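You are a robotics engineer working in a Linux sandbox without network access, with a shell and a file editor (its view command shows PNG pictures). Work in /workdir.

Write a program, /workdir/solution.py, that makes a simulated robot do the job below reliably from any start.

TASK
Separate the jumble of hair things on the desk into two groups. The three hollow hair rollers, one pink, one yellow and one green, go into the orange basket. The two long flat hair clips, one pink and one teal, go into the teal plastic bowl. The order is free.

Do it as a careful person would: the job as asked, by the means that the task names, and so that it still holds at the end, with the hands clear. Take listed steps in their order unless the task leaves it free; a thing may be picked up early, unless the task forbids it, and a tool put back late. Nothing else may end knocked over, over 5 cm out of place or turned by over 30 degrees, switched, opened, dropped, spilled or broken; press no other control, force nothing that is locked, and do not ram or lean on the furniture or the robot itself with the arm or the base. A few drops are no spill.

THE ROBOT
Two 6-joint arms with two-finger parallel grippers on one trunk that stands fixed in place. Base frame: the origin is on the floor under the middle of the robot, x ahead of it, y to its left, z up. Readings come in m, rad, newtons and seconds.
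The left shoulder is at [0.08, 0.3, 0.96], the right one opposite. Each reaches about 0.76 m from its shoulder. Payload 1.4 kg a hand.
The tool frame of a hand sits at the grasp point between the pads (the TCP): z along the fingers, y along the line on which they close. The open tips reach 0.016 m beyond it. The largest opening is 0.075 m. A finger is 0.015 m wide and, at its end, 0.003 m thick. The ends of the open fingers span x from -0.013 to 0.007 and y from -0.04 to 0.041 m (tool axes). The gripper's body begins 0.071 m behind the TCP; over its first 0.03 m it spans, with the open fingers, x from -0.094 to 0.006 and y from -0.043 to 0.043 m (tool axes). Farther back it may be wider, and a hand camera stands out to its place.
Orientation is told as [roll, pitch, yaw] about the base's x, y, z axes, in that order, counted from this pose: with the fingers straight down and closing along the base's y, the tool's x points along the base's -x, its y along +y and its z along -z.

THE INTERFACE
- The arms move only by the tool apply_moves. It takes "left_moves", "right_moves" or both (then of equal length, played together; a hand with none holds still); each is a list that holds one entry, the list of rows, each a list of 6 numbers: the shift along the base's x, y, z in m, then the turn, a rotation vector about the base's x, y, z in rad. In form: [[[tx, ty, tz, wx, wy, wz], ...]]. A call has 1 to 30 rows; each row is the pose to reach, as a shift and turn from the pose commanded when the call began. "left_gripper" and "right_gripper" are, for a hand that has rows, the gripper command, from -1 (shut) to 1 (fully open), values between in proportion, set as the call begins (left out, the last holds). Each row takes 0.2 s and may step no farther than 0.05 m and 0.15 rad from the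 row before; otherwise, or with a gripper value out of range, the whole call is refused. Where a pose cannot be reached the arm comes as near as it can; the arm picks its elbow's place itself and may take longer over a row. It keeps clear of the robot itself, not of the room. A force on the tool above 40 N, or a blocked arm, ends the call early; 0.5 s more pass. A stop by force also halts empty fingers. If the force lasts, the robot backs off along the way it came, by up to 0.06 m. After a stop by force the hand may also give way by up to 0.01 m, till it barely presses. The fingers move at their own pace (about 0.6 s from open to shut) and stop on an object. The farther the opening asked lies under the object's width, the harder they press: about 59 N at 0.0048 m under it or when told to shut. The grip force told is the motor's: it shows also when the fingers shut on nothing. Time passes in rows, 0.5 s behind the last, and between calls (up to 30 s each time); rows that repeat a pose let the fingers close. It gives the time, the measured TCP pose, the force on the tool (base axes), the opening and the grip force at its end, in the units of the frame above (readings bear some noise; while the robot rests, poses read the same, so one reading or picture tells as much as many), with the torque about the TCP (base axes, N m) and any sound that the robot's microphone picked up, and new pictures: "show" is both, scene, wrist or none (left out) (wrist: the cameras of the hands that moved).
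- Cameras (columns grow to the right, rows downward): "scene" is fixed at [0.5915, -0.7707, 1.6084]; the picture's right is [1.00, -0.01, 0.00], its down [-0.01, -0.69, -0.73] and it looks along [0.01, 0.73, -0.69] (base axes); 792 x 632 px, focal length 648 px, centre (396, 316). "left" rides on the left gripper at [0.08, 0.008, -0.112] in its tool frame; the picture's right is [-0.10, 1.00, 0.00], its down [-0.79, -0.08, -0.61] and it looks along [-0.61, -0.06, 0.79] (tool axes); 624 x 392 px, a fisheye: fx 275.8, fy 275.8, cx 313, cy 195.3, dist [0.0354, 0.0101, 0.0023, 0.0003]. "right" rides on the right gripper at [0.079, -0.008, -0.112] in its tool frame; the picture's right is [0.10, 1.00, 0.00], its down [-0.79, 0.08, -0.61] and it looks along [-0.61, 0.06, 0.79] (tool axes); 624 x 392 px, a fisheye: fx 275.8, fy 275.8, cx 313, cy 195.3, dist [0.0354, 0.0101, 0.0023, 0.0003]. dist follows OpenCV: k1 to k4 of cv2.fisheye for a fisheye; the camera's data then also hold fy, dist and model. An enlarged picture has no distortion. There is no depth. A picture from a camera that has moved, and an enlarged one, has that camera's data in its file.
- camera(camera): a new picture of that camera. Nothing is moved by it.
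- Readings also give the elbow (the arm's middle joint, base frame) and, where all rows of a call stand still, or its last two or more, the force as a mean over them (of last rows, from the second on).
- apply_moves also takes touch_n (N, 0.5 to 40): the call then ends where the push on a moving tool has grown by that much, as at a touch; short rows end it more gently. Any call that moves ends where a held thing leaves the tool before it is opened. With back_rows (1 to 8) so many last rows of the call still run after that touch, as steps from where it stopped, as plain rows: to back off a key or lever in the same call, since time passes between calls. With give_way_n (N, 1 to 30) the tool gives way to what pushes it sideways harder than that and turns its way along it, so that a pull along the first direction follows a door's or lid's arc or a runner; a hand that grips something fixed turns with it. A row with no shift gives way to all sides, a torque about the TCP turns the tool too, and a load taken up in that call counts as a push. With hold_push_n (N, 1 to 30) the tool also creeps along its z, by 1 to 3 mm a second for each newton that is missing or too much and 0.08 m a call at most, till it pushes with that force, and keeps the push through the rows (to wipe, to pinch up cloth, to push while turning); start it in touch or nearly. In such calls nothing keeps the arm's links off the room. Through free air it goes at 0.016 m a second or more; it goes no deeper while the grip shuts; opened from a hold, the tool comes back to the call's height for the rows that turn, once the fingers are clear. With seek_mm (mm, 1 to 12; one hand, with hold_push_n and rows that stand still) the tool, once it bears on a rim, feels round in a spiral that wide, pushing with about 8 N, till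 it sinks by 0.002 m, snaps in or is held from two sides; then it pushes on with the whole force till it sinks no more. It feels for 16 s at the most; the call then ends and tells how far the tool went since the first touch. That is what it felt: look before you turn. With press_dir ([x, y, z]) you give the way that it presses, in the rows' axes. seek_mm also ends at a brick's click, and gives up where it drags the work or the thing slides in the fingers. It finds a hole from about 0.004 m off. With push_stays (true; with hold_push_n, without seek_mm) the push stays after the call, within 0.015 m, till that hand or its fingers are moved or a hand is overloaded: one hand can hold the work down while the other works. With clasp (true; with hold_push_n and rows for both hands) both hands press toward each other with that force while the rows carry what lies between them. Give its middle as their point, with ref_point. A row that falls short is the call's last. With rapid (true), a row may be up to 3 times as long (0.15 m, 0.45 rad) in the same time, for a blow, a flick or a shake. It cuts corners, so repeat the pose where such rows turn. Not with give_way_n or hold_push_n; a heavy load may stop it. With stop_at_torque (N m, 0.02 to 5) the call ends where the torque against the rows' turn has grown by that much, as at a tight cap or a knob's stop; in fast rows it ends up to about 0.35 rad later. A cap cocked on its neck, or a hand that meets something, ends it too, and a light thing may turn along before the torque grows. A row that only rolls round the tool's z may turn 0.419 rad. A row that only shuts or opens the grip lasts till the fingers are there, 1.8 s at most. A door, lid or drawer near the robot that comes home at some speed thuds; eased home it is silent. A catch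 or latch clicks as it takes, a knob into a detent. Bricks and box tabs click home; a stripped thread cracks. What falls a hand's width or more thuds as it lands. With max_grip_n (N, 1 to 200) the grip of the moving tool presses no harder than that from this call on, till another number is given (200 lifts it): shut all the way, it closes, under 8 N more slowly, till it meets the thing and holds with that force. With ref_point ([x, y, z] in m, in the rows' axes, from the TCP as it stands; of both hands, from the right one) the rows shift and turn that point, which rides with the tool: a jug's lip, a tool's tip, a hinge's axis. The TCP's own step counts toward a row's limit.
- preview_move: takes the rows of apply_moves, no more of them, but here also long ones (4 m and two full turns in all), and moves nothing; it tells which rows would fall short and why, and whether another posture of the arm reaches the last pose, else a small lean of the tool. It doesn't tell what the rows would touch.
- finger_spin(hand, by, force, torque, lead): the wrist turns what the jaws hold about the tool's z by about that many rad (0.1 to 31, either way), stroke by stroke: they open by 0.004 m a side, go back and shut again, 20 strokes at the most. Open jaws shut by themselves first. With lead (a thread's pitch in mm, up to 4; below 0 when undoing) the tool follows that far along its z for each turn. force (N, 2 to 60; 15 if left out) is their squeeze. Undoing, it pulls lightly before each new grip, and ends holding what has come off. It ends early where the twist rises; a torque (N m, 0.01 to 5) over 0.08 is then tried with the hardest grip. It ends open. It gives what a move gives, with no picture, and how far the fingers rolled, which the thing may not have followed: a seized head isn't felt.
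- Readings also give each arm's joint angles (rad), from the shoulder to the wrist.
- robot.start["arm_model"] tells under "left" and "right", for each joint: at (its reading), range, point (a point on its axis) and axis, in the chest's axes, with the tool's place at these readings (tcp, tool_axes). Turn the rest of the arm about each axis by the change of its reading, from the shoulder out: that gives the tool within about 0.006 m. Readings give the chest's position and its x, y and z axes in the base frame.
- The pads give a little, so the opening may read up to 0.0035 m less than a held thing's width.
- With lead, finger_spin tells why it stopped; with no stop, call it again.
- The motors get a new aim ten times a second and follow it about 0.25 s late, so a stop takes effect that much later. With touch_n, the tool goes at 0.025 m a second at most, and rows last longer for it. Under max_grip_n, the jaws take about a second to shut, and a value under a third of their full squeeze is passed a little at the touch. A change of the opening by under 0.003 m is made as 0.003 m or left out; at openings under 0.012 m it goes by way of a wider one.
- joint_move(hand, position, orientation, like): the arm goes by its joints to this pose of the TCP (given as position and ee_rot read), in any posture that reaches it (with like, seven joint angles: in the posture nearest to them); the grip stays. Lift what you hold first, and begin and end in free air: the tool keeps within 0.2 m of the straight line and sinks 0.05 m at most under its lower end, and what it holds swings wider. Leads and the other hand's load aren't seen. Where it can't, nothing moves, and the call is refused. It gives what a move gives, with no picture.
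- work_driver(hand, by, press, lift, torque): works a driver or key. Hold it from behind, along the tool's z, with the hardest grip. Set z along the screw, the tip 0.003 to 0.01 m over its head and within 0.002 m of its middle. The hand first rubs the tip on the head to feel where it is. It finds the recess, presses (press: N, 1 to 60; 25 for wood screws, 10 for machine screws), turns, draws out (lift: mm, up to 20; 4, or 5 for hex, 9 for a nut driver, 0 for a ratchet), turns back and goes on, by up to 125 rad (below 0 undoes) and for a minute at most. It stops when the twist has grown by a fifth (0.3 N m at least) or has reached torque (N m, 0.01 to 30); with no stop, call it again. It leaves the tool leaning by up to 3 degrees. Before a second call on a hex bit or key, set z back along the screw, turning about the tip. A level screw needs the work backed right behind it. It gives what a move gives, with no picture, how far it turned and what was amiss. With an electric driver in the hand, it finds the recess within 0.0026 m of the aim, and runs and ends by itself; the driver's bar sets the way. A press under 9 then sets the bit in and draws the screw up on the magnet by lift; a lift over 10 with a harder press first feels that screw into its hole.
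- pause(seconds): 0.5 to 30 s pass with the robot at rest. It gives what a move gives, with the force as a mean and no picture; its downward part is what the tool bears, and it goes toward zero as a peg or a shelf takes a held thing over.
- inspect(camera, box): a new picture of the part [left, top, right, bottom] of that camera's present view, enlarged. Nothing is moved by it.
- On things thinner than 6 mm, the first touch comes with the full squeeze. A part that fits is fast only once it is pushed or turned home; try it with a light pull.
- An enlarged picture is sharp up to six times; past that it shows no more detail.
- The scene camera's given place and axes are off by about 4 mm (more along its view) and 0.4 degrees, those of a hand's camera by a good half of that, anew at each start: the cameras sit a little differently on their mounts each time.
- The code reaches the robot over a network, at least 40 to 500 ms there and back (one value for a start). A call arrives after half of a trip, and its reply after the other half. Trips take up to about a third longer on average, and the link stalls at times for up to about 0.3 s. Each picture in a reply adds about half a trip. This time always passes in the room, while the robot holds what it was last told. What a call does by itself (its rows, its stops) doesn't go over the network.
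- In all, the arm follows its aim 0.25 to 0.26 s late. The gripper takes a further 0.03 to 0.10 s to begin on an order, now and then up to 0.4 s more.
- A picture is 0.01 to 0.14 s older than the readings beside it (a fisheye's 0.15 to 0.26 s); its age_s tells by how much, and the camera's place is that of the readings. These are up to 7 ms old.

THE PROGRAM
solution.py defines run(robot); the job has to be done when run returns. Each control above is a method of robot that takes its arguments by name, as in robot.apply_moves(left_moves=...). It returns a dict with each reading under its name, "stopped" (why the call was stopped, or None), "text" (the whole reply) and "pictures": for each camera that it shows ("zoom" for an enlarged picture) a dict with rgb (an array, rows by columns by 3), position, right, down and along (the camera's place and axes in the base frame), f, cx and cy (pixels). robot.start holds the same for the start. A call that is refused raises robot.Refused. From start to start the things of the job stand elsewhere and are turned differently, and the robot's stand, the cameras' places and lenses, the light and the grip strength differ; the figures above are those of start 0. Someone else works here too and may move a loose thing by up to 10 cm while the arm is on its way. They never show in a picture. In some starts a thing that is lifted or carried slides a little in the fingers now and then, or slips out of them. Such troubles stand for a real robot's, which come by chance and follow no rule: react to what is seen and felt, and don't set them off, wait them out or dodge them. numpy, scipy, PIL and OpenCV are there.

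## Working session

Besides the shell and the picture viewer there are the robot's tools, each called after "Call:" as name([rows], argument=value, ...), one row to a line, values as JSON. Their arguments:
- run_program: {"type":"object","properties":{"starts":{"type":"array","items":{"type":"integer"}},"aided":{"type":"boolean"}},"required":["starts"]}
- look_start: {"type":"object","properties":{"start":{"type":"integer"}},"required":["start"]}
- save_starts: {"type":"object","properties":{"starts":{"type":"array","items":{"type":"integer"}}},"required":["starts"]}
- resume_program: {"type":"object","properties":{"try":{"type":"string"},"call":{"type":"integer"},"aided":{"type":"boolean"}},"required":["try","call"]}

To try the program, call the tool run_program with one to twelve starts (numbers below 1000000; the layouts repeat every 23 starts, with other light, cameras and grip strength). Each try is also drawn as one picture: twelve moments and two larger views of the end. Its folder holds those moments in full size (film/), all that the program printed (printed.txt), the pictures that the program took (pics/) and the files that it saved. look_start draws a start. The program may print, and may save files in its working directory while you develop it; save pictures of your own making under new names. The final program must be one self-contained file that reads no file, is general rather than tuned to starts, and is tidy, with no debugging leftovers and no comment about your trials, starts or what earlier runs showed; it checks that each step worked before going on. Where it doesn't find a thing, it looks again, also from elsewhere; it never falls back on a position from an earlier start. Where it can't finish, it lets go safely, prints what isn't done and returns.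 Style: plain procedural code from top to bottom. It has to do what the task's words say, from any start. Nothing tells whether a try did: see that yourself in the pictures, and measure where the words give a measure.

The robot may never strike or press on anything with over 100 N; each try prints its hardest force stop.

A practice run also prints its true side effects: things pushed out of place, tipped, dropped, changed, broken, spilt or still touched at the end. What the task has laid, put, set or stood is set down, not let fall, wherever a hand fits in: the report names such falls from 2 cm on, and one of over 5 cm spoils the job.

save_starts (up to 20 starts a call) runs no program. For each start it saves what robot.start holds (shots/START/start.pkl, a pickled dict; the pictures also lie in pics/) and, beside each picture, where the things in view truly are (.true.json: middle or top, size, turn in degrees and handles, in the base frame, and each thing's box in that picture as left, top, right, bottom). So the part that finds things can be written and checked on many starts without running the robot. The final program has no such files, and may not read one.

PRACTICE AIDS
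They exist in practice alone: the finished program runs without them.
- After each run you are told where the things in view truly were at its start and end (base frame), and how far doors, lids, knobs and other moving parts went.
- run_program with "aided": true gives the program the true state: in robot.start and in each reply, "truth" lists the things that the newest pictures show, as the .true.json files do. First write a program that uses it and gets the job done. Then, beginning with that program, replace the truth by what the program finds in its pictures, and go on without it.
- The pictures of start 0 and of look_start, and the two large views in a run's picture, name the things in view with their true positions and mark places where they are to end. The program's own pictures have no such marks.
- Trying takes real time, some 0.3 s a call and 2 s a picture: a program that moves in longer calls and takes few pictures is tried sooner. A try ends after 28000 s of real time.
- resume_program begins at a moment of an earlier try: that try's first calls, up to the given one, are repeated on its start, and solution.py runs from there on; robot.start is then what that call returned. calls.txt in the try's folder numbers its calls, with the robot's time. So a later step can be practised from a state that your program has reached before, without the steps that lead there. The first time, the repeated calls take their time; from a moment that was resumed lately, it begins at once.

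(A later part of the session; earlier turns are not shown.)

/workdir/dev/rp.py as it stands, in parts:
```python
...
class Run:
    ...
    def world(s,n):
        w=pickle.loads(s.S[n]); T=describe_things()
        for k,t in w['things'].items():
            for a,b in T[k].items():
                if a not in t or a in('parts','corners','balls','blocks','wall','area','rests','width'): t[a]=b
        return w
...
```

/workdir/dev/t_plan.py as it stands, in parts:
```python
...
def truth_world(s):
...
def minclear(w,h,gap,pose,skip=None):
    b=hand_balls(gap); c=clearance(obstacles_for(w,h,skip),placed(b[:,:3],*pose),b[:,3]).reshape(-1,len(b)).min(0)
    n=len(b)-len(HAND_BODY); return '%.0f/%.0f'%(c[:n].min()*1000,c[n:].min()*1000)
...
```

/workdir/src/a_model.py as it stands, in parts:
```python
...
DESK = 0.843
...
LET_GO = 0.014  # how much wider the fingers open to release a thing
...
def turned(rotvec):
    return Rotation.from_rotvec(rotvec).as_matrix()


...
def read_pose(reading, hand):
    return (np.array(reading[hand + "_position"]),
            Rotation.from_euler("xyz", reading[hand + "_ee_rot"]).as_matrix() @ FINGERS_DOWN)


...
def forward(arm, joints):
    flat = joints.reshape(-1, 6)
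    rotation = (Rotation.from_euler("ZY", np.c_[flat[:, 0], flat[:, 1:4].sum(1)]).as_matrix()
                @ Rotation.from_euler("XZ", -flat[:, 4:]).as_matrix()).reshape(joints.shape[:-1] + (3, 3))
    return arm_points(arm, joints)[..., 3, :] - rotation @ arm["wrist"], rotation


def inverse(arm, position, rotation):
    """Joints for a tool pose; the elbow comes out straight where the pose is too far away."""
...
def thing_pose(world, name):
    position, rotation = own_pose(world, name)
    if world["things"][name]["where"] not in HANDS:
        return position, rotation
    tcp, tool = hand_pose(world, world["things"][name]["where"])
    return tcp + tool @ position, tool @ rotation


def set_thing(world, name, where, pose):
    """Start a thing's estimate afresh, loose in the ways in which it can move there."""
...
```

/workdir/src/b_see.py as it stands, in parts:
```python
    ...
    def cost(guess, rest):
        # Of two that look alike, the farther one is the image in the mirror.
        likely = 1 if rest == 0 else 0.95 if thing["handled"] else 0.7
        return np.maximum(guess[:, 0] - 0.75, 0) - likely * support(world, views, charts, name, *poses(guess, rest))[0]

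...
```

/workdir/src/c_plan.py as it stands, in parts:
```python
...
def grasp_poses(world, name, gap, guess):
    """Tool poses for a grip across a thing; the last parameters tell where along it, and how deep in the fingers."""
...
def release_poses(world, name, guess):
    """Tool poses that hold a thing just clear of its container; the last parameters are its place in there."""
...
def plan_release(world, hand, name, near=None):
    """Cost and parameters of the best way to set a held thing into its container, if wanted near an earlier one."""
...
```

View /workdir/dev/m1.png

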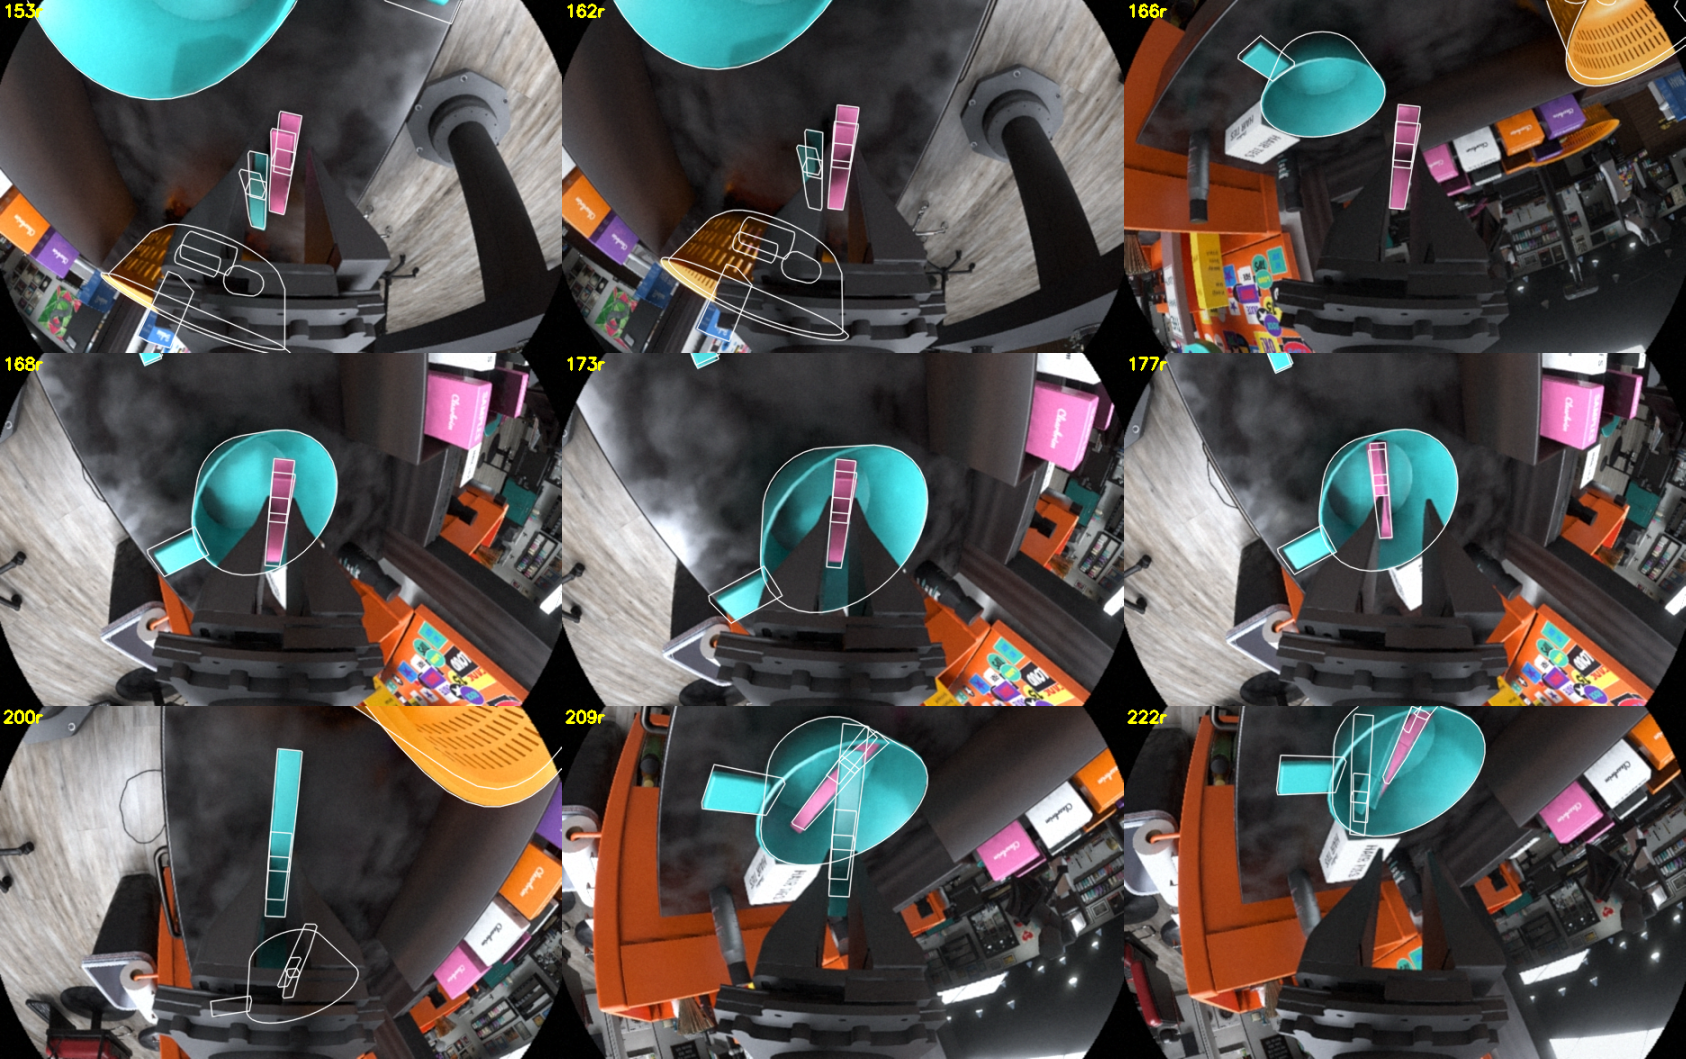

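```bash
cd /workdir && cat > dev/fric.py <<'EOF'
from rp import *
np.set_printoptions(suppress=True,linewidth=200)
r=Run(sys.argv[1]); h=sys.argv[2]; w=r.world(0); arm=w['arms'][h]; aim=forward(arm,arm['joints']); q0=arm['joints']; qa0=q0
for n,name,k,rd,_ in r.R:
    if h+'_moves' not in k: continue
    row=np.array(k[h+'_moves'][0][-1]); aim=(aim[0]+row[:3],turned(row[3:])@aim[1]); m=read_pose(rd,h)
    if rd['stopped']: aim=m
    qa,q=inverse(arm,*aim),inverse(arm,*m)
    if int(sys.argv[3])<=n<=int(sys.argv[4]) and (np.abs(row).max()>0 or np.abs(q-q0).max()>0.0015): print(n,len(k[h+'_moves'][0]),'row',(row[:3]*1e3).round(1),'dcmd',((qa-qa0)*1e3).round().astype(int),'dq',((q-q0)*1e3).round().astype(int),'lag',((qa-q)*1e3).round().astype(int),((aim[0]-m[0])*1e3).round(1),'F',rd[h+'_ft_force'])
    q0,qa0=q,qa
EOF
python3 dev/fric.py 006:0 right 134 221; python3 dev/fric.py 006:0 left 4 19;  python3 dev/fric.py 006:0 left 49 57
```

```text
136 11 row [ 75.2   0.5 -67.4] dcmd [  37  301 -164  -29   97 1024] dq [  39  299 -167  -22   76 1013] lag [ -2   2   4 -17  16  12] [ 3.7  2.1 -1.6] F [-2.9, -0.7, -0.7]
140 5 row [-22.3  84.9  -9.2] dcmd [ 250   38   -8  -15 -280 -557] dq [ 249   32  -11  -12 -254 -548] lag [ -1   9   6 -20 -10   3] [ 4.  -0.5 -4.4] F [3.6, 1.1, 2.4]
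143 1 row [0. 0. 0.] dcmd [0 0 0 0 0 0] dq [ 2  1 10 -9 -9 -6] lag [ -4   8  -4 -10  -2   8] [ 3.8 -1.  -1.7] F [-1.8, -1.3, 0.0]
144 8 row [ 51.1 -45.5 -28.5] dcmd [-151  116  -87   14  233  847] dq [-148  116  -85    6  222  843] lag [-6  8 -5 -3 10 12] [ 2.3 -1.1 -2.3] F [-7.7, -0.5, -2.5]
145 1 row [0. 0. 0.] dcmd [0 0 0 0 0 0] dq [ 0  1 -2  1 -2  0] lag [-7  7 -3 -4 12 12] [ 2.3 -1.  -2.4] F [-6.4, -1.3, -2.4]
146 4 row [ 49.7 -47.4 -40.5] dcmd [-149  192 -185   13  152  378] dq [-144  192 -190   11  150  380] lag [-11   8   2  -2  14  10] [ 0.5 -3.6 -4.6] F [2.9, 0.6, 1.2]
147 1 row [0. 0. 0.] dcmd [0 0 0 0 0 0] dq [-1 -1  2 -2  0  1] lag [-10   8  -1  -1  14   9] [ 0.5 -3.2 -4.3] F [-2.4, 0.7, 0.2]
148 3 row [  4.4   3.1 -27. ] dcmd [  4  17  76 -90   4 -14] dq [  0   4  98 -94   4  -2] lag [ -6  21 -23   3  15  -2] [ 3.1 -0.7 -4.1] F [-5.4, -0.1, -0.7]
149 1 row [0. 0. 0.] dcmd [0 0 0 0 0 0] dq [ 0 -3  6 -4  0  0] lag [ -6  24 -29   7  15  -2] [ 3.1 -0.6 -4.3] F [-0.1, 0.2, 1.4]
150 3 row [  7.5   6.9 -26.6] dcmd [ 11  42  29 -77   0 -21] dq [  6  47   7 -61   1 -16] lag [ 0 19 -7 -9 14 -7] [ 1.8  2.3 -7.6] F [0.2, -0.5, 1.8]
151 1 row [-1.2  2.9 -3.3] dcmd [  6  -5  23 -17  -1  -4] dq [  1   1  22 -19   1  -5] lag [ 4 12 -6 -7 12 -6] [ 1.6  4.4 -4.5] F [-5.3, -1.6, 0.5]
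152 1 row [-0.2  2.2  3.2] dcmd [ 4 -7  1  2 -1  1] dq [  6   2 -12   9  -1  -6] lag [  3   4   7 -14  13   0] [ 1.   3.7 -3.6] F [-8.5, -1.1, -1.6]
155 1 row [ 0.3  4.1 -6.2] dcmd [  7  -4  33 -35   0  -2] dq [  9   3  23 -30   0  -1] lag [  1  -4  19 -20  13  -1] [ 0.3  2.6 -3. ] F [2.1, 0.6, 1.1]
156 1 row [-0.7 -1.1  0.6] dcmd [-2 -7 12 -6  0 -1] dq [ 0 -1  9 -6  0  0] lag [ -1 -10  21 -20  13  -3] [ 0.3  1.5 -0.6] F [7.9, -0.3, 3.1]
157 1 row [ 0.  -1.1  2.5] dcmd [-2 -6  2  0  0 -1] dq [ -1 -19  36 -29   1  -4] lag [ -2   3 -12   9  11   0] [0.7 0.7 1.6] F [6.0, 0.4, 1.5]
158 1 row [ 0.4 -0.8  2.2] dcmd [ -1  13 -35  29  -1   3] dq [-1 -2 -5 18  0  1] lag [ -2  18 -42  20  10   3] [3.9 0.8 2.2] F [-5.3, -0.5, -2.1]
159 1 row [3.2 0.1 0.6] dcmd [  0  16 -31  12  -1   2] dq [  0  13 -53  23  -1   0] lag [ -2  21 -21   8  11   5] [ 1.3  0.8 -5.4] F [-13.5, -1.1, -1.4]
160 1 row [0. 0. 0.] dcmd [0 0 0 0 0 0] dq [-1  7 -6  4 -1  2] lag [ -1  14 -15   4  11   2] [ 1.3  1.7 -3.3] F [-3.5, -0.4, 0.6]
161 3 row [-9.1 -4.6 29.6] dcmd [ -8 -44 -37  90   3   9] dq [ -2 -27 -30  91  -1   8] lag [ -6  -3 -21   3  15   3] [ 4.3 -0.5  8. ] F [7.4, 1.2, -0.8]
163 5 row [ -1.9 -15.9  73.9] dcmd [ -35 -157   27  -71   -2 -432] dq [ -37 -148   12  -53    8 -420] lag [ -4 -13  -8 -13   5  -9] [ 4.1 -1.  10.4] F [1.9, -0.1, 0.4]
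165 18 row [ 17.8 -19.   41.1] dcmd [  -96     3  -117   -87  -163 -1665] dq [  -98   -34  -100  -106  -147 -1667] lag [ -3  24 -24   5 -11  -7] [ 3.6 -3.3 -5.5] F [1.7, -0.2, 0.4]
166 1 row [0. 0. 0.] dcmd [0 0 0 0 0 0] dq [ 0  2 -2  2  0  0] lag [ -3  23 -22   3 -11  -6] [ 3.6 -3.3 -5.2] F [-5.2, 1.2, -1.6]
167 13 row [ 40.7 -44.5 -67.7] dcmd [ -103   175   -26    14   -14 -1176] dq [ -106   150    25   -31   -14 -1178] lag [ -1  48 -73  48 -10  -4] [ 1.7 -2.4 -7.2] F [2.3, 0.0, 1.7]
169 3 row [  3.6   1.7 -29.7] dcmd [   4   -7  133 -124   -1  -29] dq [   2    1  123 -106    0  -30] lag [  2  40 -63  30 -12  -4] [ 4.6 -1.5 -4.1] F [9.2, -1.3, 2.7]
171 1 row [ 5.1  2.1 -8.9] dcmd [  0   4  40 -68  15  21] dq [  1   4  37 -69   6  10] lag [  1  39 -60  30  -3   6] [ 3.9 -0.5 -4.6] F [-1.0, -0.4, 0.2]
172 1 row [-1.   1.3 -1.3] dcmd [-1  2  0  3  9 10] dq [ 2 -1  5 -5  8 10] lag [ -1  42 -66  37  -2   6] [ 3.4 -1.6 -5. ] F [-11.4, 2.3, -0.9]
173 1 row [0. 0. 0.] dcmd [0 0 0 0 0 0] dq [-2  1 -2  1  0  0] lag [  1  41 -64  37  -2   6] [ 3.3 -0.4 -4.9] F [-6.2, 1.4, -0.8]
174 1 row [0. 0. 0.] dcmd [0 0 0 0 0 0] dq [ 0  0 -2  2  0  0] lag [  0  41 -62  35  -2   7] [ 3.2 -0.5 -5.3] F [0.0, 0.1, 0.4]
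175 4 row [-10.7   1.6  47.5] dcmd [   0  -40 -118  163    2    2] dq [  0 -18 -99 143   0   6] lag [  0  19 -81  54  -1   3] [ 2.3 -0.2 12.4] F [-6.2, 1.3, -2.7]
176 2 row [-0.9  0.3 17.7] dcmd [  0 -21 -22  21   1  -4] dq [  0 -20 -38  35   8   1] lag [  1  18 -64  41  -8  -2] [ 2.  -1.1  8.2] F [-5.0, 0.8, -1.9]
177 1 row [0. 0. 0.] dcmd [0 0 0 0 0 0] dq [-1 -2  2 -1 -1  0] lag [  2  20 -67  41  -6  -1] [ 2.3 -0.2  8.1] F [1.6, -0.7, -1.6]
178 1 row [0. 0. 0.] dcmd [0 0 0 0 0 0] dq [  0   3 -11  11   1   0] lag [  2  16 -56  30  -8  -1] [ 2.8 -0.5  7.4] F [-1.8, 0.8, -1.8]
179 4 row [-29.1  66.7   4.9] dcmd [ 103 -115  164   18   22  -56] dq [  99 -107  138   30   22  -50] lag [  7   8 -30  18  -8  -7] [1.7 2.4 4.4] F [7.5, -1.1, 0.7]
181 5 row [-19.8  64.9 -43.3] dcmd [ 130  164 -199  177  -50  202] dq [ 127  114 -133  139  -41  191] lag [  9  58 -96  57 -17   4] [ 2.8  2.5 -4.7] F [2.2, -0.8, 0.5]
182 1 row [0. 0. 0.] dcmd [0 0 0 0 0 0] dq [ 0 -1  3 -2  0  0] lag [   9   59 -100   59  -17    4] [ 2.9  2.6 -4.4] F [-4.9, -0.6, -1.0]
185 3 row [  0.2   2.7 -10.1] dcmd [  5  52 -65  43  -2 -10] dq [  6  52 -67  45  -3  -1] lag [  9  59 -98  57 -16  -6] [ 2.7  2.5 -4.8] F [-12.0, -1.6, -4.0]
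186 1 row [0. 0. 0.] dcmd [0 0 0 0 0 0] dq [ 0  1 -2  2  0  0] lag [  9  58 -96  55 -16  -5] [ 2.7  2.4 -5.1] F [-7.8, -0.6, -2.0]
187 3 row [  6.5   0.9 -27.7] dcmd [   0   14   86 -101    3   -8] dq [  2  21  73 -96  -1  -6] lag [  6  51 -83  50 -12  -7] [ 2.6  1.6 -5.1] F [11.0, -0.4, 2.0]
188 1 row [0. 0. 0.] dcmd [0 0 0 0 0 0] dq [ 0  4  6  1 -1 -3] lag [  6  47 -89  48 -11  -4] [ 4.2  1.9 -1. ] F [1.4, -0.2, 1.0]
189 2 row [  8.1   0.1 -22.5] dcmd [ -3  31  34 -77   6   2] dq [  0  27  15 -64   1   0] lag [  3  52 -69  35  -6  -2] [ 2.9  0.9 -8.8] F [-0.3, -0.7, 3.0]
190 1 row [-1.3 -1.  -7.8] dcmd [ -3   7  16 -12   5   2] dq [ -5  11  30 -22   7   1] lag [  5  48 -83  46  -9   0] [ 3.8  1.6 -3. ] F [3.8, 0.2, 1.2]
191 1 row [1.  0.8 5.8] dcmd [  2  -3 -16  11  -3   2] dq [  4   3 -19  13  -1   0] lag [  3  42 -80  45 -11   2] [ 4.   0.4 -0.7] F [-4.5, -0.4, -1.0]
192 1 row [0. 0. 0.] dcmd [0 0 0 0 0 0] dq [ 0  0 -2  0  0  1] lag [  3  42 -78  44 -11   1] [ 3.6  0.4 -1.4] F [-7.0, -0.3, -1.2]
194 1 row [ 1.4 -1.1 -4.5] dcmd [  4   0  16 -20 -22  -5] dq [  1   0   0 -10 -16   0] lag [  7  42 -62  34 -17  -4] [ 2.5  1.1 -5.8] F [6.7, 0.4, 2.0]
195 1 row [-1.1  0.7 -4.4] dcmd [  3   0  15 -10  -6  -5] dq [  3   0  21 -11  -8  -1] lag [  7  41 -69  36 -16  -8] [ 3.9  1.5 -3.5] F [-12.9, -1.9, -0.6]
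196 1 row [1.4 0.4 2.3] dcmd [ 0  0 -8  2  1 -4] dq [ 0  2 -9  2  1 -7] lag [  7  40 -67  36 -15  -5] [ 3.4  1.8 -3.3] F [-8.0, -1.6, -1.2]
197 1 row [0. 0. 0.] dcmd [0 0 0 0 0 0] dq [  2   4 -11  -5  -2  -3] lag [  5  36 -57  41 -13  -2] [ 0.1  0.8 -5. ] F [6.2, -0.5, 1.9]
198 3 row [-12.4  -2.3  33.5] dcmd [ -3 -60 -22  95   3   8] dq [ -1 -43   1  88   1   4] lag [  3  18 -80  48 -11   2] [ 4.6  0.4 11.8] F [0.5, -0.4, -1.4]
199 2 row [ 4.5 -0.3 16.8] dcmd [ -2 -12 -35  13   2   4] dq [ -3 -14 -31  16   2   5] lag [  4  21 -83  45 -11   1] [ 5.3  0.9 12.1] F [-1.5, 0.3, -1.9]
200 1 row [0. 0. 0.] dcmd [0 0 0 0 0 0] dq [ 2  0  1  2 -3 -2] lag [  2  21 -84  43  -8   2] [ 5.8  0.5 12.3] F [1.3, -0.1, -2.1]
201 4 row [-14.6 -37.7  74.7] dcmd [ -55 -248  184  -79  -32  145] dq [ -46 -241  152  -58  -37  141] lag [ -7  14 -51  22  -3   7] [ 4.5 -4.3  8.1] F [13.2, 2.0, 3.7]
203 4 row [ 12.8 -63.9  26.1] dcmd [-109  -38    1 -114    7  341] dq [-114  -55  -26  -90   16  344] lag [ -2  29 -24  -3 -12   4] [ 5.7 -3.6 -6.9] F [-12.5, 1.2, -4.1]
206 4 row [  7.  -18.6  -3.6] dcmd [-39  29 -27 -18  29  40] dq [-39  27 -15 -24  30  40] lag [ -2  31 -34   3 -13   4] [ 5.9 -3.8 -5.1] F [-11.0, 2.6, -3.7]
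208 4 row [ 26.5 -51.2 -69.1] dcmd [ -39  179  -66  -97 -125  142] dq [ -39  176  -64 -108 -120  143] lag [ -2  34 -36  14 -18   3] [ 2.6 -4.7 -8.2] F [-4.8, 1.5, 1.1]
210 3 row [ 13.1 -14.4 -29.8] dcmd [-10  54  27 -92 -48 -72] dq [-11  41  19 -97 -36 -65] lag [ -1  47 -27  18 -32  -3] [ -0.9  -5.9 -20. ] F [0.0, 1.3, 3.3]
211 1 row [ -3.4  -1.1 -11.6] dcmd [  1  11  15  -1 -13  -6] dq [  1  35   9   2 -34  -8] lag [ -2  23 -22  15 -11  -1] [-0.5 -2.8 -7.2] F [-1.2, 0.9, 0.2]
212 2 row [ 0.4  3.1 12.8] dcmd [ -1 -29  13  -6  21   3] dq [-1 -3 12  3  9  0] lag [ -2  -3 -21   7   1   1] [ 2.8 -1.4  8.8] F [-5.1, 2.0, -2.8]
213 2 row [ 3.2  1.4 16. ] dcmd [  0 -23  -5  -6  12   2] dq [ -1 -21   8  -6  20   0] lag [ -1  -5 -33   7  -7   4] [ 4.8 -2.7 14.3] F [-4.9, 1.1, -2.2]
214 1 row [ 2.  -1.3  5.5] dcmd [  1  -2 -11   0  -8   3] dq [ 2 -9 -6 -3 -3  2] lag [ -3   3 -39  10 -12   4] [ 4.6 -4.5 12. ] F [2.1, -0.1, -1.6]
215 1 row [0. 0. 0.] dcmd [0 0 0 0 0 0] dq [-2  2 -4  2  0  0] lag [ -1   1 -36   8 -12   4] [ 4.5 -3.3 11.9] F [6.0, 0.0, 0.5]
217 1 row [-6.8  3.2  8.9] dcmd [  3 -52  61 -15   1  -7] dq [  0 -52  50  -7   2  -1] lag [  2   1 -24   1 -13  -1] [ 4.3 -1.5  8.3] F [10.2, -0.8, 1.6]
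218 1 row [-0.2  1.8 -3.6] dcmd [ 3  1 11 -7 -1 -5] dq [  2   0  16 -12  -1   0] lag [  3   3 -30   6 -13  -6] [ 4.6 -0.8  9.2] F [7.2, -1.5, 0.6]
220 1 row [0. 0. 0.] dcmd [0 0 0 0 0 0] dq [-1  3 -1  5  0  0] lag [  4   0 -28   0 -13  -6] [ 5.6 -0.2 11. ] F [-1.2, 0.1, -0.8]
221 5 row [-19.5  10.5  47. ] dcmd [  14 -106    4   97   -6  -12] dq [  13 -101    0   84   -2  -14] lag [  6  -6 -25  14 -17  -5] [ 1.4  0.5 10.7] F [6.7, -1.8, -0.4]
4 5 row [ 78.9 -22.7 -61.6] dcmd [ -11  258 -107 -182  -68  -10] dq [  -7  258 -117 -165  -65  -13] lag [ -4   4   7 -21  -4  -1] [ 3.5 -2.9 -2.8] F [-8.8, 0.7, -4.5]
6 5 row [ 71.  -24.6 -72.4] dcmd [ -46  230  -63 -253   29  -52] dq [ -46  219  -44 -274   20  -45] lag [ -4  16 -12   0   5  -9] [ 2.  -1.3 -4.3] F [-10.2, 1.8, -2.7]
8 3 row [  9.2   2.9 -29.4] dcmd [  6  62   3 -52   3 -14] dq [  2  69  -6 -43   4 -17] lag [ 1 10 -5 -7  3 -7] [ 2.2  0.9 -3. ] F [-5.3, 1.1, -0.3]
10 3 row [  6.7   1.5 -24.8] dcmd [  6  35  37 -77  -5   0] dq [  3  27  34 -83  -2  -4] lag [ 3 18 -2 -1  0 -2] [-0.3  2.1 -8.8] F [1.5, -1.3, 2.0]
11 1 row [-2.5  1.4 -5.7] dcmd [ 3  8  3  5 -3  4] dq [ 2  6 16 -3 -1  1] lag [  4  19 -15   8  -1   0] [ 0.6  1.9 -6. ] F [-10.5, 1.3, -1.7]
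12 1 row [0. 0. 0.] dcmd [0 0 0 0 0 0] dq [-1  0  1 -1  2  1] lag [  5  19 -16   9  -3   0] [ 0.6  1.9 -5.7] F [-3.7, 0.2, 0.5]
13 1 row [ 4.   0.3 -3.9] dcmd [  1  18 -16  -6   2  -5] dq [  0  27 -24   4   0   0] lag [ 5 10 -8 -1 -2 -6] [ 1.7  2.6 -2.8] F [1.9, 0.4, -0.7]
14 1 row [1.1 0.7 2.9] dcmd [  1  -9   9 -11   2  -5] dq [ 2 -1  1 -8  4 -2] lag [ 4  2 -1 -4 -4 -9] [ 1.1  1.7 -0.5] F [-1.7, 0.5, -0.2]
15 1 row [-0.6 -1.   2.3] dcmd [-1 -8  7 -3 -2 -4] dq [  0  -1   6 -10  -3  -4] lag [ 2 -5  1  3 -3 -8] [-0.3  1.1  2.4] F [0.1, -0.4, 0.0]
16 1 row [-1.4 -0.6  2.8] dcmd [-1 -7  1  7  0  1] dq [0 0 0 0 0 0] lag [  1 -12   2   9  -3  -8] [-1.6  0.7  5. ] F [3.9, 0.0, -0.1]
17 1 row [-1.3 -0.4  2.6] dcmd [-1 -7  1  6  0  0] dq [-1 -1  3  0 -1 -1] lag [  1 -17   0  15  -2  -7] [-2.1  0.9  8. ] F [1.1, 0.2, -0.3]
18 1 row [0. 0. 0.] dcmd [0 0 0 0 0 0] dq [-1 -2 -1 14  1 -2] lag [  2 -16   1   1  -3  -5] [0.9 1.  8.1] F [5.3, -1.5, 0.2]
19 4 row [-5.8  1.5 38.1] dcmd [  2 -55 -49  91   0   3] dq [  3 -47 -50  92  -2   0] lag [  2 -23   2  -1  -1  -1] [ 0.8  0.7 11.8] F [3.4, -0.6, -1.1]
49 4 row [ -9.6  75.5 -54.1] dcmd [115 106 -55 109  32 -28] dq [115 103 -52 118  38 -30] lag [ -1  29 -30  21   4  -2] [ 0.2  0.3 -8.1] F [-3.0, -0.5, 0.6]
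51 3 row [ 12.7  -2.6 -28.2] dcmd [ -3  60   6 -75  -4   2] dq [ -2  78 -19 -40  -1   0] lag [ -2  10  -4 -14   1   1] [ 3.4 -1.1 -2.8] F [-11.1, -0.2, -2.4]
52 1 row [ 3.2 -1.1  5.4] dcmd [ -1 -21  31 -39  -3   3] dq [ -1  -3  21 -44  -1   0] lag [-2 -8  6 -9 -1  3] [ 1.2 -1.5  3.7] F [0.1, 0.6, 0.1]
53 1 row [-2.3 -0.4  6.5] dcmd [  0 -18   9   6  -3   2] dq [  0 -14  26 -12  -3   2] lag [ -2 -12 -11   9   0   4] [ 0.9 -1.3 10. ] F [7.0, -1.2, -0.1]
54 1 row [-0.3  0.1  6.3] dcmd [  0  -3 -18  18   1   0] dq [ 0 -1 -8 16  2  0] lag [ -2 -14 -21  11  -1   4] [ 2.4 -1.5 14.6] F [0.1, -1.1, -2.0]
55 1 row [ 1.5 -0.2  4.6] dcmd [  0  -2 -10   2  -1   0] dq [ -1 -11  -7   0   0  -1] lag [ -1  -5 -23  13  -2   5] [ 1.9 -1.1 10.1] F [-5.6, 0.0, -2.9]
57 3 row [  9.2  -2.3 -29.5] dcmd [ -3  61   2 -59   0   5] dq [  0  33  -1 -59  -2   4] lag [ -4  22 -19  12   0   6] [-0.1 -2.9 -7.5] F [-2.3, -0.5, 1.0]
```

```bash
cd /workdir && cat > dev/t_rel.py <<'EOF'
from t_plan import *
w=truth_world(0); h='left'; arm=w['arms'][h]
for bx,by in((0.58,0.15),(0.60,0.02),(0.64,-0.01),(0.69,-0.01),(0.70,-0.08)):
  set_thing(w,'basket','desk',(np.array([bx,by,DESK]),np.eye(3)))
  print('r=%.2f'%np.hypot(bx-0.06,by-0.3))
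  for along,depth in((0.012,0.003),(0.019,0.0)):
   for pitch in(0.2,0.5,0.7,0.9,1.1):
    names=[n for n in w['things'] if 'roller' in n]
    for n in names: w['things'][n]['where']=None
    o=''
    for n in names:
        t=w['things'][n]; set_thing(w,n,'desk',(np.array([0.6,0.4,DESK+0.031]),t['rests'][0]))
        tcp,tool,back=[x[0] for x in grasp_poses(w,n,0.06,np.array([[0,0,pitch,0.5,along,depth]]))]
        p,R=thing_pose(w,n); set_thing(w,n,h,((p-tcp)@tool,tool.T@R)); arm['gap']=t['width']
        v,g=plan_release(w,h,n); tcp,tool,back=[x[0] for x in release_poses(w,n,g[None])]
        arm['joints']=inverse(arm,tcp,tool); p,R=thing_pose(w,n)
        o+=' | %.2f z%.0f el%.0f c%s'%(v,(p[2]-DESK)*1e3,np.degrees(np.arcsin(R[2,0])),minclear(w,h,arm['gap']+LET_GO,(tcp,tool)))
        set_thing(w,n,'goal',(p,R))
    print(' ',along,pitch,o)
EOF
cd dev; python3 t_rel.py
```

```text
r=0.54
  0.012 0.2  | 0.22 z36 el89 c23/27 | 0.43 z39 el80 c12/19 | 0.33 z37 el83 c11/15
  0.012 0.5  | 0.25 z36 el90 c16/14 | 0.34 z37 el88 c10/12 | 0.32 z37 el88 c10/13
  0.012 0.7  | 0.37 z38 el83 c15/11 | 0.39 z37 el86 c17/14 | 0.44 z38 el83 c8/11
  0.012 0.9  | 0.43 z39 el81 c18/16 | 0.63 z31 el11 c9/15 | 0.49 z38 el82 c8/13
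  0.012 1.1  | 0.66 z29 el13 c7/12 | 0.64 z32 el15 c8/15 | 0.84 z33 el30 c8/13
  0.019 0.2  | 0.23 z36 el89 c26/29 | 0.36 z38 el83 c10/21 | 0.32 z38 el83 c11/19
  0.019 0.5  | 0.22 z36 el90 c21/19 | 0.27 z36 el89 c12/17 | 0.27 z36 el89 c11/15
  0.019 0.7  | 0.29 z37 el87 c17/13 | 0.39 z38 el85 c11/13 | 0.30 z36 el88 c26/16
  0.019 0.9  | 0.42 z38 el81 c22/15 | 0.45 z38 el83 c14/9 | 0.42 z38 el82 c10/15
  0.019 1.1  | 0.57 z28 el9 c8/14 | 0.56 z30 el11 c8/17 | 0.51 z40 el81 c15/14
r=0.61
  0.012 0.2  | 0.51 z39 el78 c13/13 | 0.95 z42 el64 c13/18 | 0.98 z36 el40 c9/15
  0.012 0.5  | 0.25 z36 el90 c16/14 | 0.92 z40 el39 c9/13 | 0.49 z38 el82 c7/9
  0.012 0.7  | 0.37 z38 el83 c15/11 | 0.64 z39 el81 c5/7 | 0.53 z38 el81 c7/9
  0.012 0.9  | 0.61 z39 el78 c13/8 | 0.86 z43 el79 c11/8 | 0.86 z38 el78 c5/6
  0.012 1.1  | 0.85 z36 el29 c7/13 | 0.82 z37 el29 c8/12 | 0.54 z41 el84 c11/12
  0.019 0.2  | 0.51 z39 el78 c14/15 | 0.89 z41 el67 c13/16 | 1.02 z39 el65 c14/20
  0.019 0.5  | 0.22 z36 el90 c21/20 | 0.43 z39 el82 c8/14 | 0.42 z38 el82 c7/11
  0.019 0.7  | 0.29 z37 el86 c17/13 | 0.42 z38 el84 c8/11 | 0.42 z38 el82 c8/11
  0.019 0.9  | 0.44 z38 el83 c15/9 | 0.60 z39 el80 c6/8 | 0.66 z38 el80 c5/7
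  0.019 1.1  | 0.72 z33 el21 c8/15 | 0.72 z35 el23 c10/18 | 0.54 z42 el85 c15/13
r=0.66
  0.012 0.2  | 0.97 z39 el41 c9/19 | 0.94 z40 el41 c10/20 | 1.14 z39 el64 c15/9
  0.012 0.5  | 0.94 z38 el38 c8/14 | 0.53 z39 el80 c11/9 | 0.80 z39 el77 c6/7
  0.012 0.7  | 0.40 z37 el88 c13/8 | 1.13 z41 el70 c5/7 | 1.39 z42 el59 c6/9
  0.012 0.9  | 0.62 z39 el79 c12/7 | 1.30 z45 el62 c6/8 | 1.38 z42 el55 c6/8
  0.012 1.1  | 1.06 z41 el62 c12/9 | 1.03 z42 el57 c8/10 | 1.92 z56 el57 c5/9
  0.019 0.2  | 0.93 z38 el39 c15/22 | 0.91 z40 el38 c15/21 | 1.04 z38 el46 c13/11
  0.019 0.5  | 0.42 z38 el81 c16/12 | 1.08 z42 el62 c8/11 | 0.92 z39 el74 c7/9
  0.019 0.7  | 0.30 z36 el88 c16/11 | 0.81 z40 el76 c5/7 | 0.69 z38 el78 c5/8
  0.019 0.9  | 0.45 z38 el82 c15/9 | 1.13 z37 el28 c6/6 | 0.66 z38 el80 c5/6
  0.019 1.1  | 0.84 z40 el75 c13/6 | 1.04 z42 el60 c8/10 | 1.26 z40 el60 c6/8
r=0.70
  0.012 0.2  | 1.62 z40 el53 c9/3 | 2.01 z57 el39 c7/5 | 3.89 z90 el56 c1/31
  0.012 0.5  | 1.51 z40 el70 c9/4 | 2.25 z69 el53 c5/11 | 2.15 z60 el41 c7/7
  0.012 0.7  | 1.04 z38 el82 c10/3 | 1.92 z58 el47 c6/7 | 4.37 z39 el72 c0/-5
  0.012 0.9  | 0.98 z37 el86 c10/2 | 1.82 z57 el59 c6/8 | 2.47 z68 el34 c8/12
  0.012 1.1  | 1.22 z39 el77 c11/3 | 1.65 z49 el56 c4/5 | 2.35 z61 el42 c5/6
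  0.019 0.2  | 1.36 z41 el53 c12/5 | 1.44 z43 el46 c4/5 | 1.90 z44 el42 c4/4
  0.019 0.5  | 1.22 z40 el69 c12/5 | 1.55 z46 el53 c9/6 | 1.76 z49 el53 c5/7
  0.019 0.7  | 0.72 z38 el82 c13/5 | 1.73 z54 el50 c7/7 | 1.68 z39 el64 c3/3
  0.019 0.9  | 0.67 z37 el87 c12/5 | 1.45 z46 el61 c5/8 | 2.05 z55 el52 c11/6
  0.019 1.1  | 0.89 z39 el80 c12/3 | 1.44 z45 el59 c4/5 | 2.27 z78 el77 c5/23
r=0.74
  0.012 0.2  | 3.61 z99 el44 c4/29 | 6.62 z82 el20 c-3/-4 | 7.55 z59 el41 c-4/-6
  0.012 0.5  | 3.41 z41 el59 c9/-2 | 2.74 z74 el39 c10/4 | 4.99 z63 el47 c-2/-1
  0.012 0.7  | 4.77 z65 el45 c-2/-2 | 2.72 z77 el47 c9/6 | 3.56 z91 el34 c19/7
  0.012 0.9  | 2.68 z39 el80 c8/-2 | 2.69 z92 el84 c5/23 | 3.05 z79 el54 c8/6
  0.012 1.1  | 2.65 z71 el48 c13/6 | 2.66 z92 el81 c5/23 | 4.27 z118 el53 c6/10
  0.019 0.2  | 2.90 z61 el27 c1/1 | 4.85 z87 el21 c-1/16 | 3.12 z82 el29 c5/6
  0.019 0.5  | 3.15 z70 el33 c1/9 | 2.51 z72 el40 c11/6 | 5.89 z96 el26 c-1/25
  0.019 0.7  | 2.60 z66 el44 c11/4 | 2.36 z41 el65 c9/-0 | 3.28 z70 el31 c1/11
  0.019 0.9  | 2.06 z39 el78 c10/-1 | 3.29 z77 el21 c1/9 | 5.99 z75 el40 c-2/-3
  0.019 1.1  | 2.33 z79 el80 c4/22 | 2.54 z71 el60 c6/5 | 5.16 z38 el82 c5/-5
```

```bash
cd /workdir && cat > dev/t_opt.py <<'EOF'
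from t_plan import *
import t_plan
old=minimise
def mk(k0,lo,mixed=True,k1=1):
  def new(world, cost, pool, step, bounds=(-np.inf, np.inf), rounds=12, parents=24):
    value = cost(pool)
    for size, keep in zip(np.geomspace(1, lo, rounds), np.geomspace(k0*parents, k1, rounds).astype(int)):
        best = np.argsort(value)[:keep]
        shape=(len(best), 8 * parents // len(best), pool.shape[1])
        jumps = world["random"].normal(size=shape) * step * size
        if mixed: jumps*=world["random"].uniform(0,1,shape[:2]+(1,))*1.3
        young = np.clip(pool[best, None] + jumps, *bounds)
        young[:, 0] = pool[best]
        values = cost(np.vstack(young)).reshape(shape[:2])
        pool, value = young[np.arange(len(best)), values.argmin(1)], values.min(1)
    return pool[value.argmin()], value.min()
  return new
w=truth_world(0); h='left'; arm=w['arms'][h]
names=[n for n in w['things'] if 'roller' in n]
for lab,f in(('old',old),('n2',mk(2,0.08)),('n1',mk(1,0.08)),('n1b',mk(1,0.15)),('n1x3',lambda *a,**k:mk(1,0.15)(*a,**dict(k,parents=48,rounds=30))),('oldx3',lambda *a,**k:old(*a,**dict(k,parents=48,rounds=30)))):
  t_plan.minimise=f; o=lab; t0=time.time()
  for bx,by,pitch in((0.64,-0.01,0.5),(0.69,-0.01,0.6),(0.70,-0.08,0.7)):
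   for sib in(0,1):
    set_thing(w,'basket','desk',(np.array([bx,by,DESK]),np.eye(3)))
    for n in names: w['things'][n]['where']=None
    if sib: set_thing(w,names[1],'goal',(np.array([bx-0.045,by+0.025,DESK+0.034]),w['things'][names[1]]['rests'][0]))
    n=names[0]; t=w['things'][n]; set_thing(w,n,'desk',(np.array([0.6,0.4,DESK+0.031]),t['rests'][0]))
    tcp,tool,back=[x[0] for x in grasp_poses(w,n,0.06,np.array([[0,0,pitch,0.5,0.017,0.001]]))]
    p,R=thing_pose(w,n); set_thing(w,n,h,((p-tcp)@tool,tool.T@R)); arm['gap']=t['width']
    v=[plan_release(w,h,n)[0] for _ in range(6)]; o+=' | %.2f %.2f %.2f'%(min(v),np.mean(v),max(v))
  print(o,'%.1fs'%((time.time()-t0)/36))
EOF
cd dev; python3 t_opt.py
```

```text
old | 0.43 0.45 0.55 | 1.06 1.09 1.14 | 0.95 1.10 1.45 | 1.52 1.66 1.77 | 2.52 3.16 3.90 | 2.51 3.63 4.82 0.4s
n2 | 0.43 0.45 0.49 | 1.03 1.07 1.11 | 0.95 1.03 1.21 | 1.51 1.65 1.75 | 2.62 2.85 3.29 | 2.59 3.25 4.48 0.4s
n1 | 0.43 0.44 0.45 | 1.02 1.11 1.22 | 0.95 1.13 1.52 | 1.51 1.73 1.88 | 2.48 2.87 3.27 | 2.52 2.75 3.10 0.3s
n1b | 0.43 0.48 0.58 | 1.04 1.08 1.15 | 0.95 1.04 1.33 | 1.51 1.66 1.93 | 2.54 2.75 3.35 | 2.70 3.32 4.16 0.3s
n1x3 | 0.43 0.43 0.45 | 1.03 1.07 1.12 | 0.94 0.96 1.02 | 1.53 1.65 1.79 | 2.47 2.56 2.65 | 2.57 2.65 2.77 0.6s
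oldx3 | 0.43 0.43 0.43 | 1.02 1.05 1.08 | 0.95 0.96 0.98 | 1.51 1.56 1.67 | 2.47 2.66 3.30 | 2.49 3.10 4.12 0.6s
```

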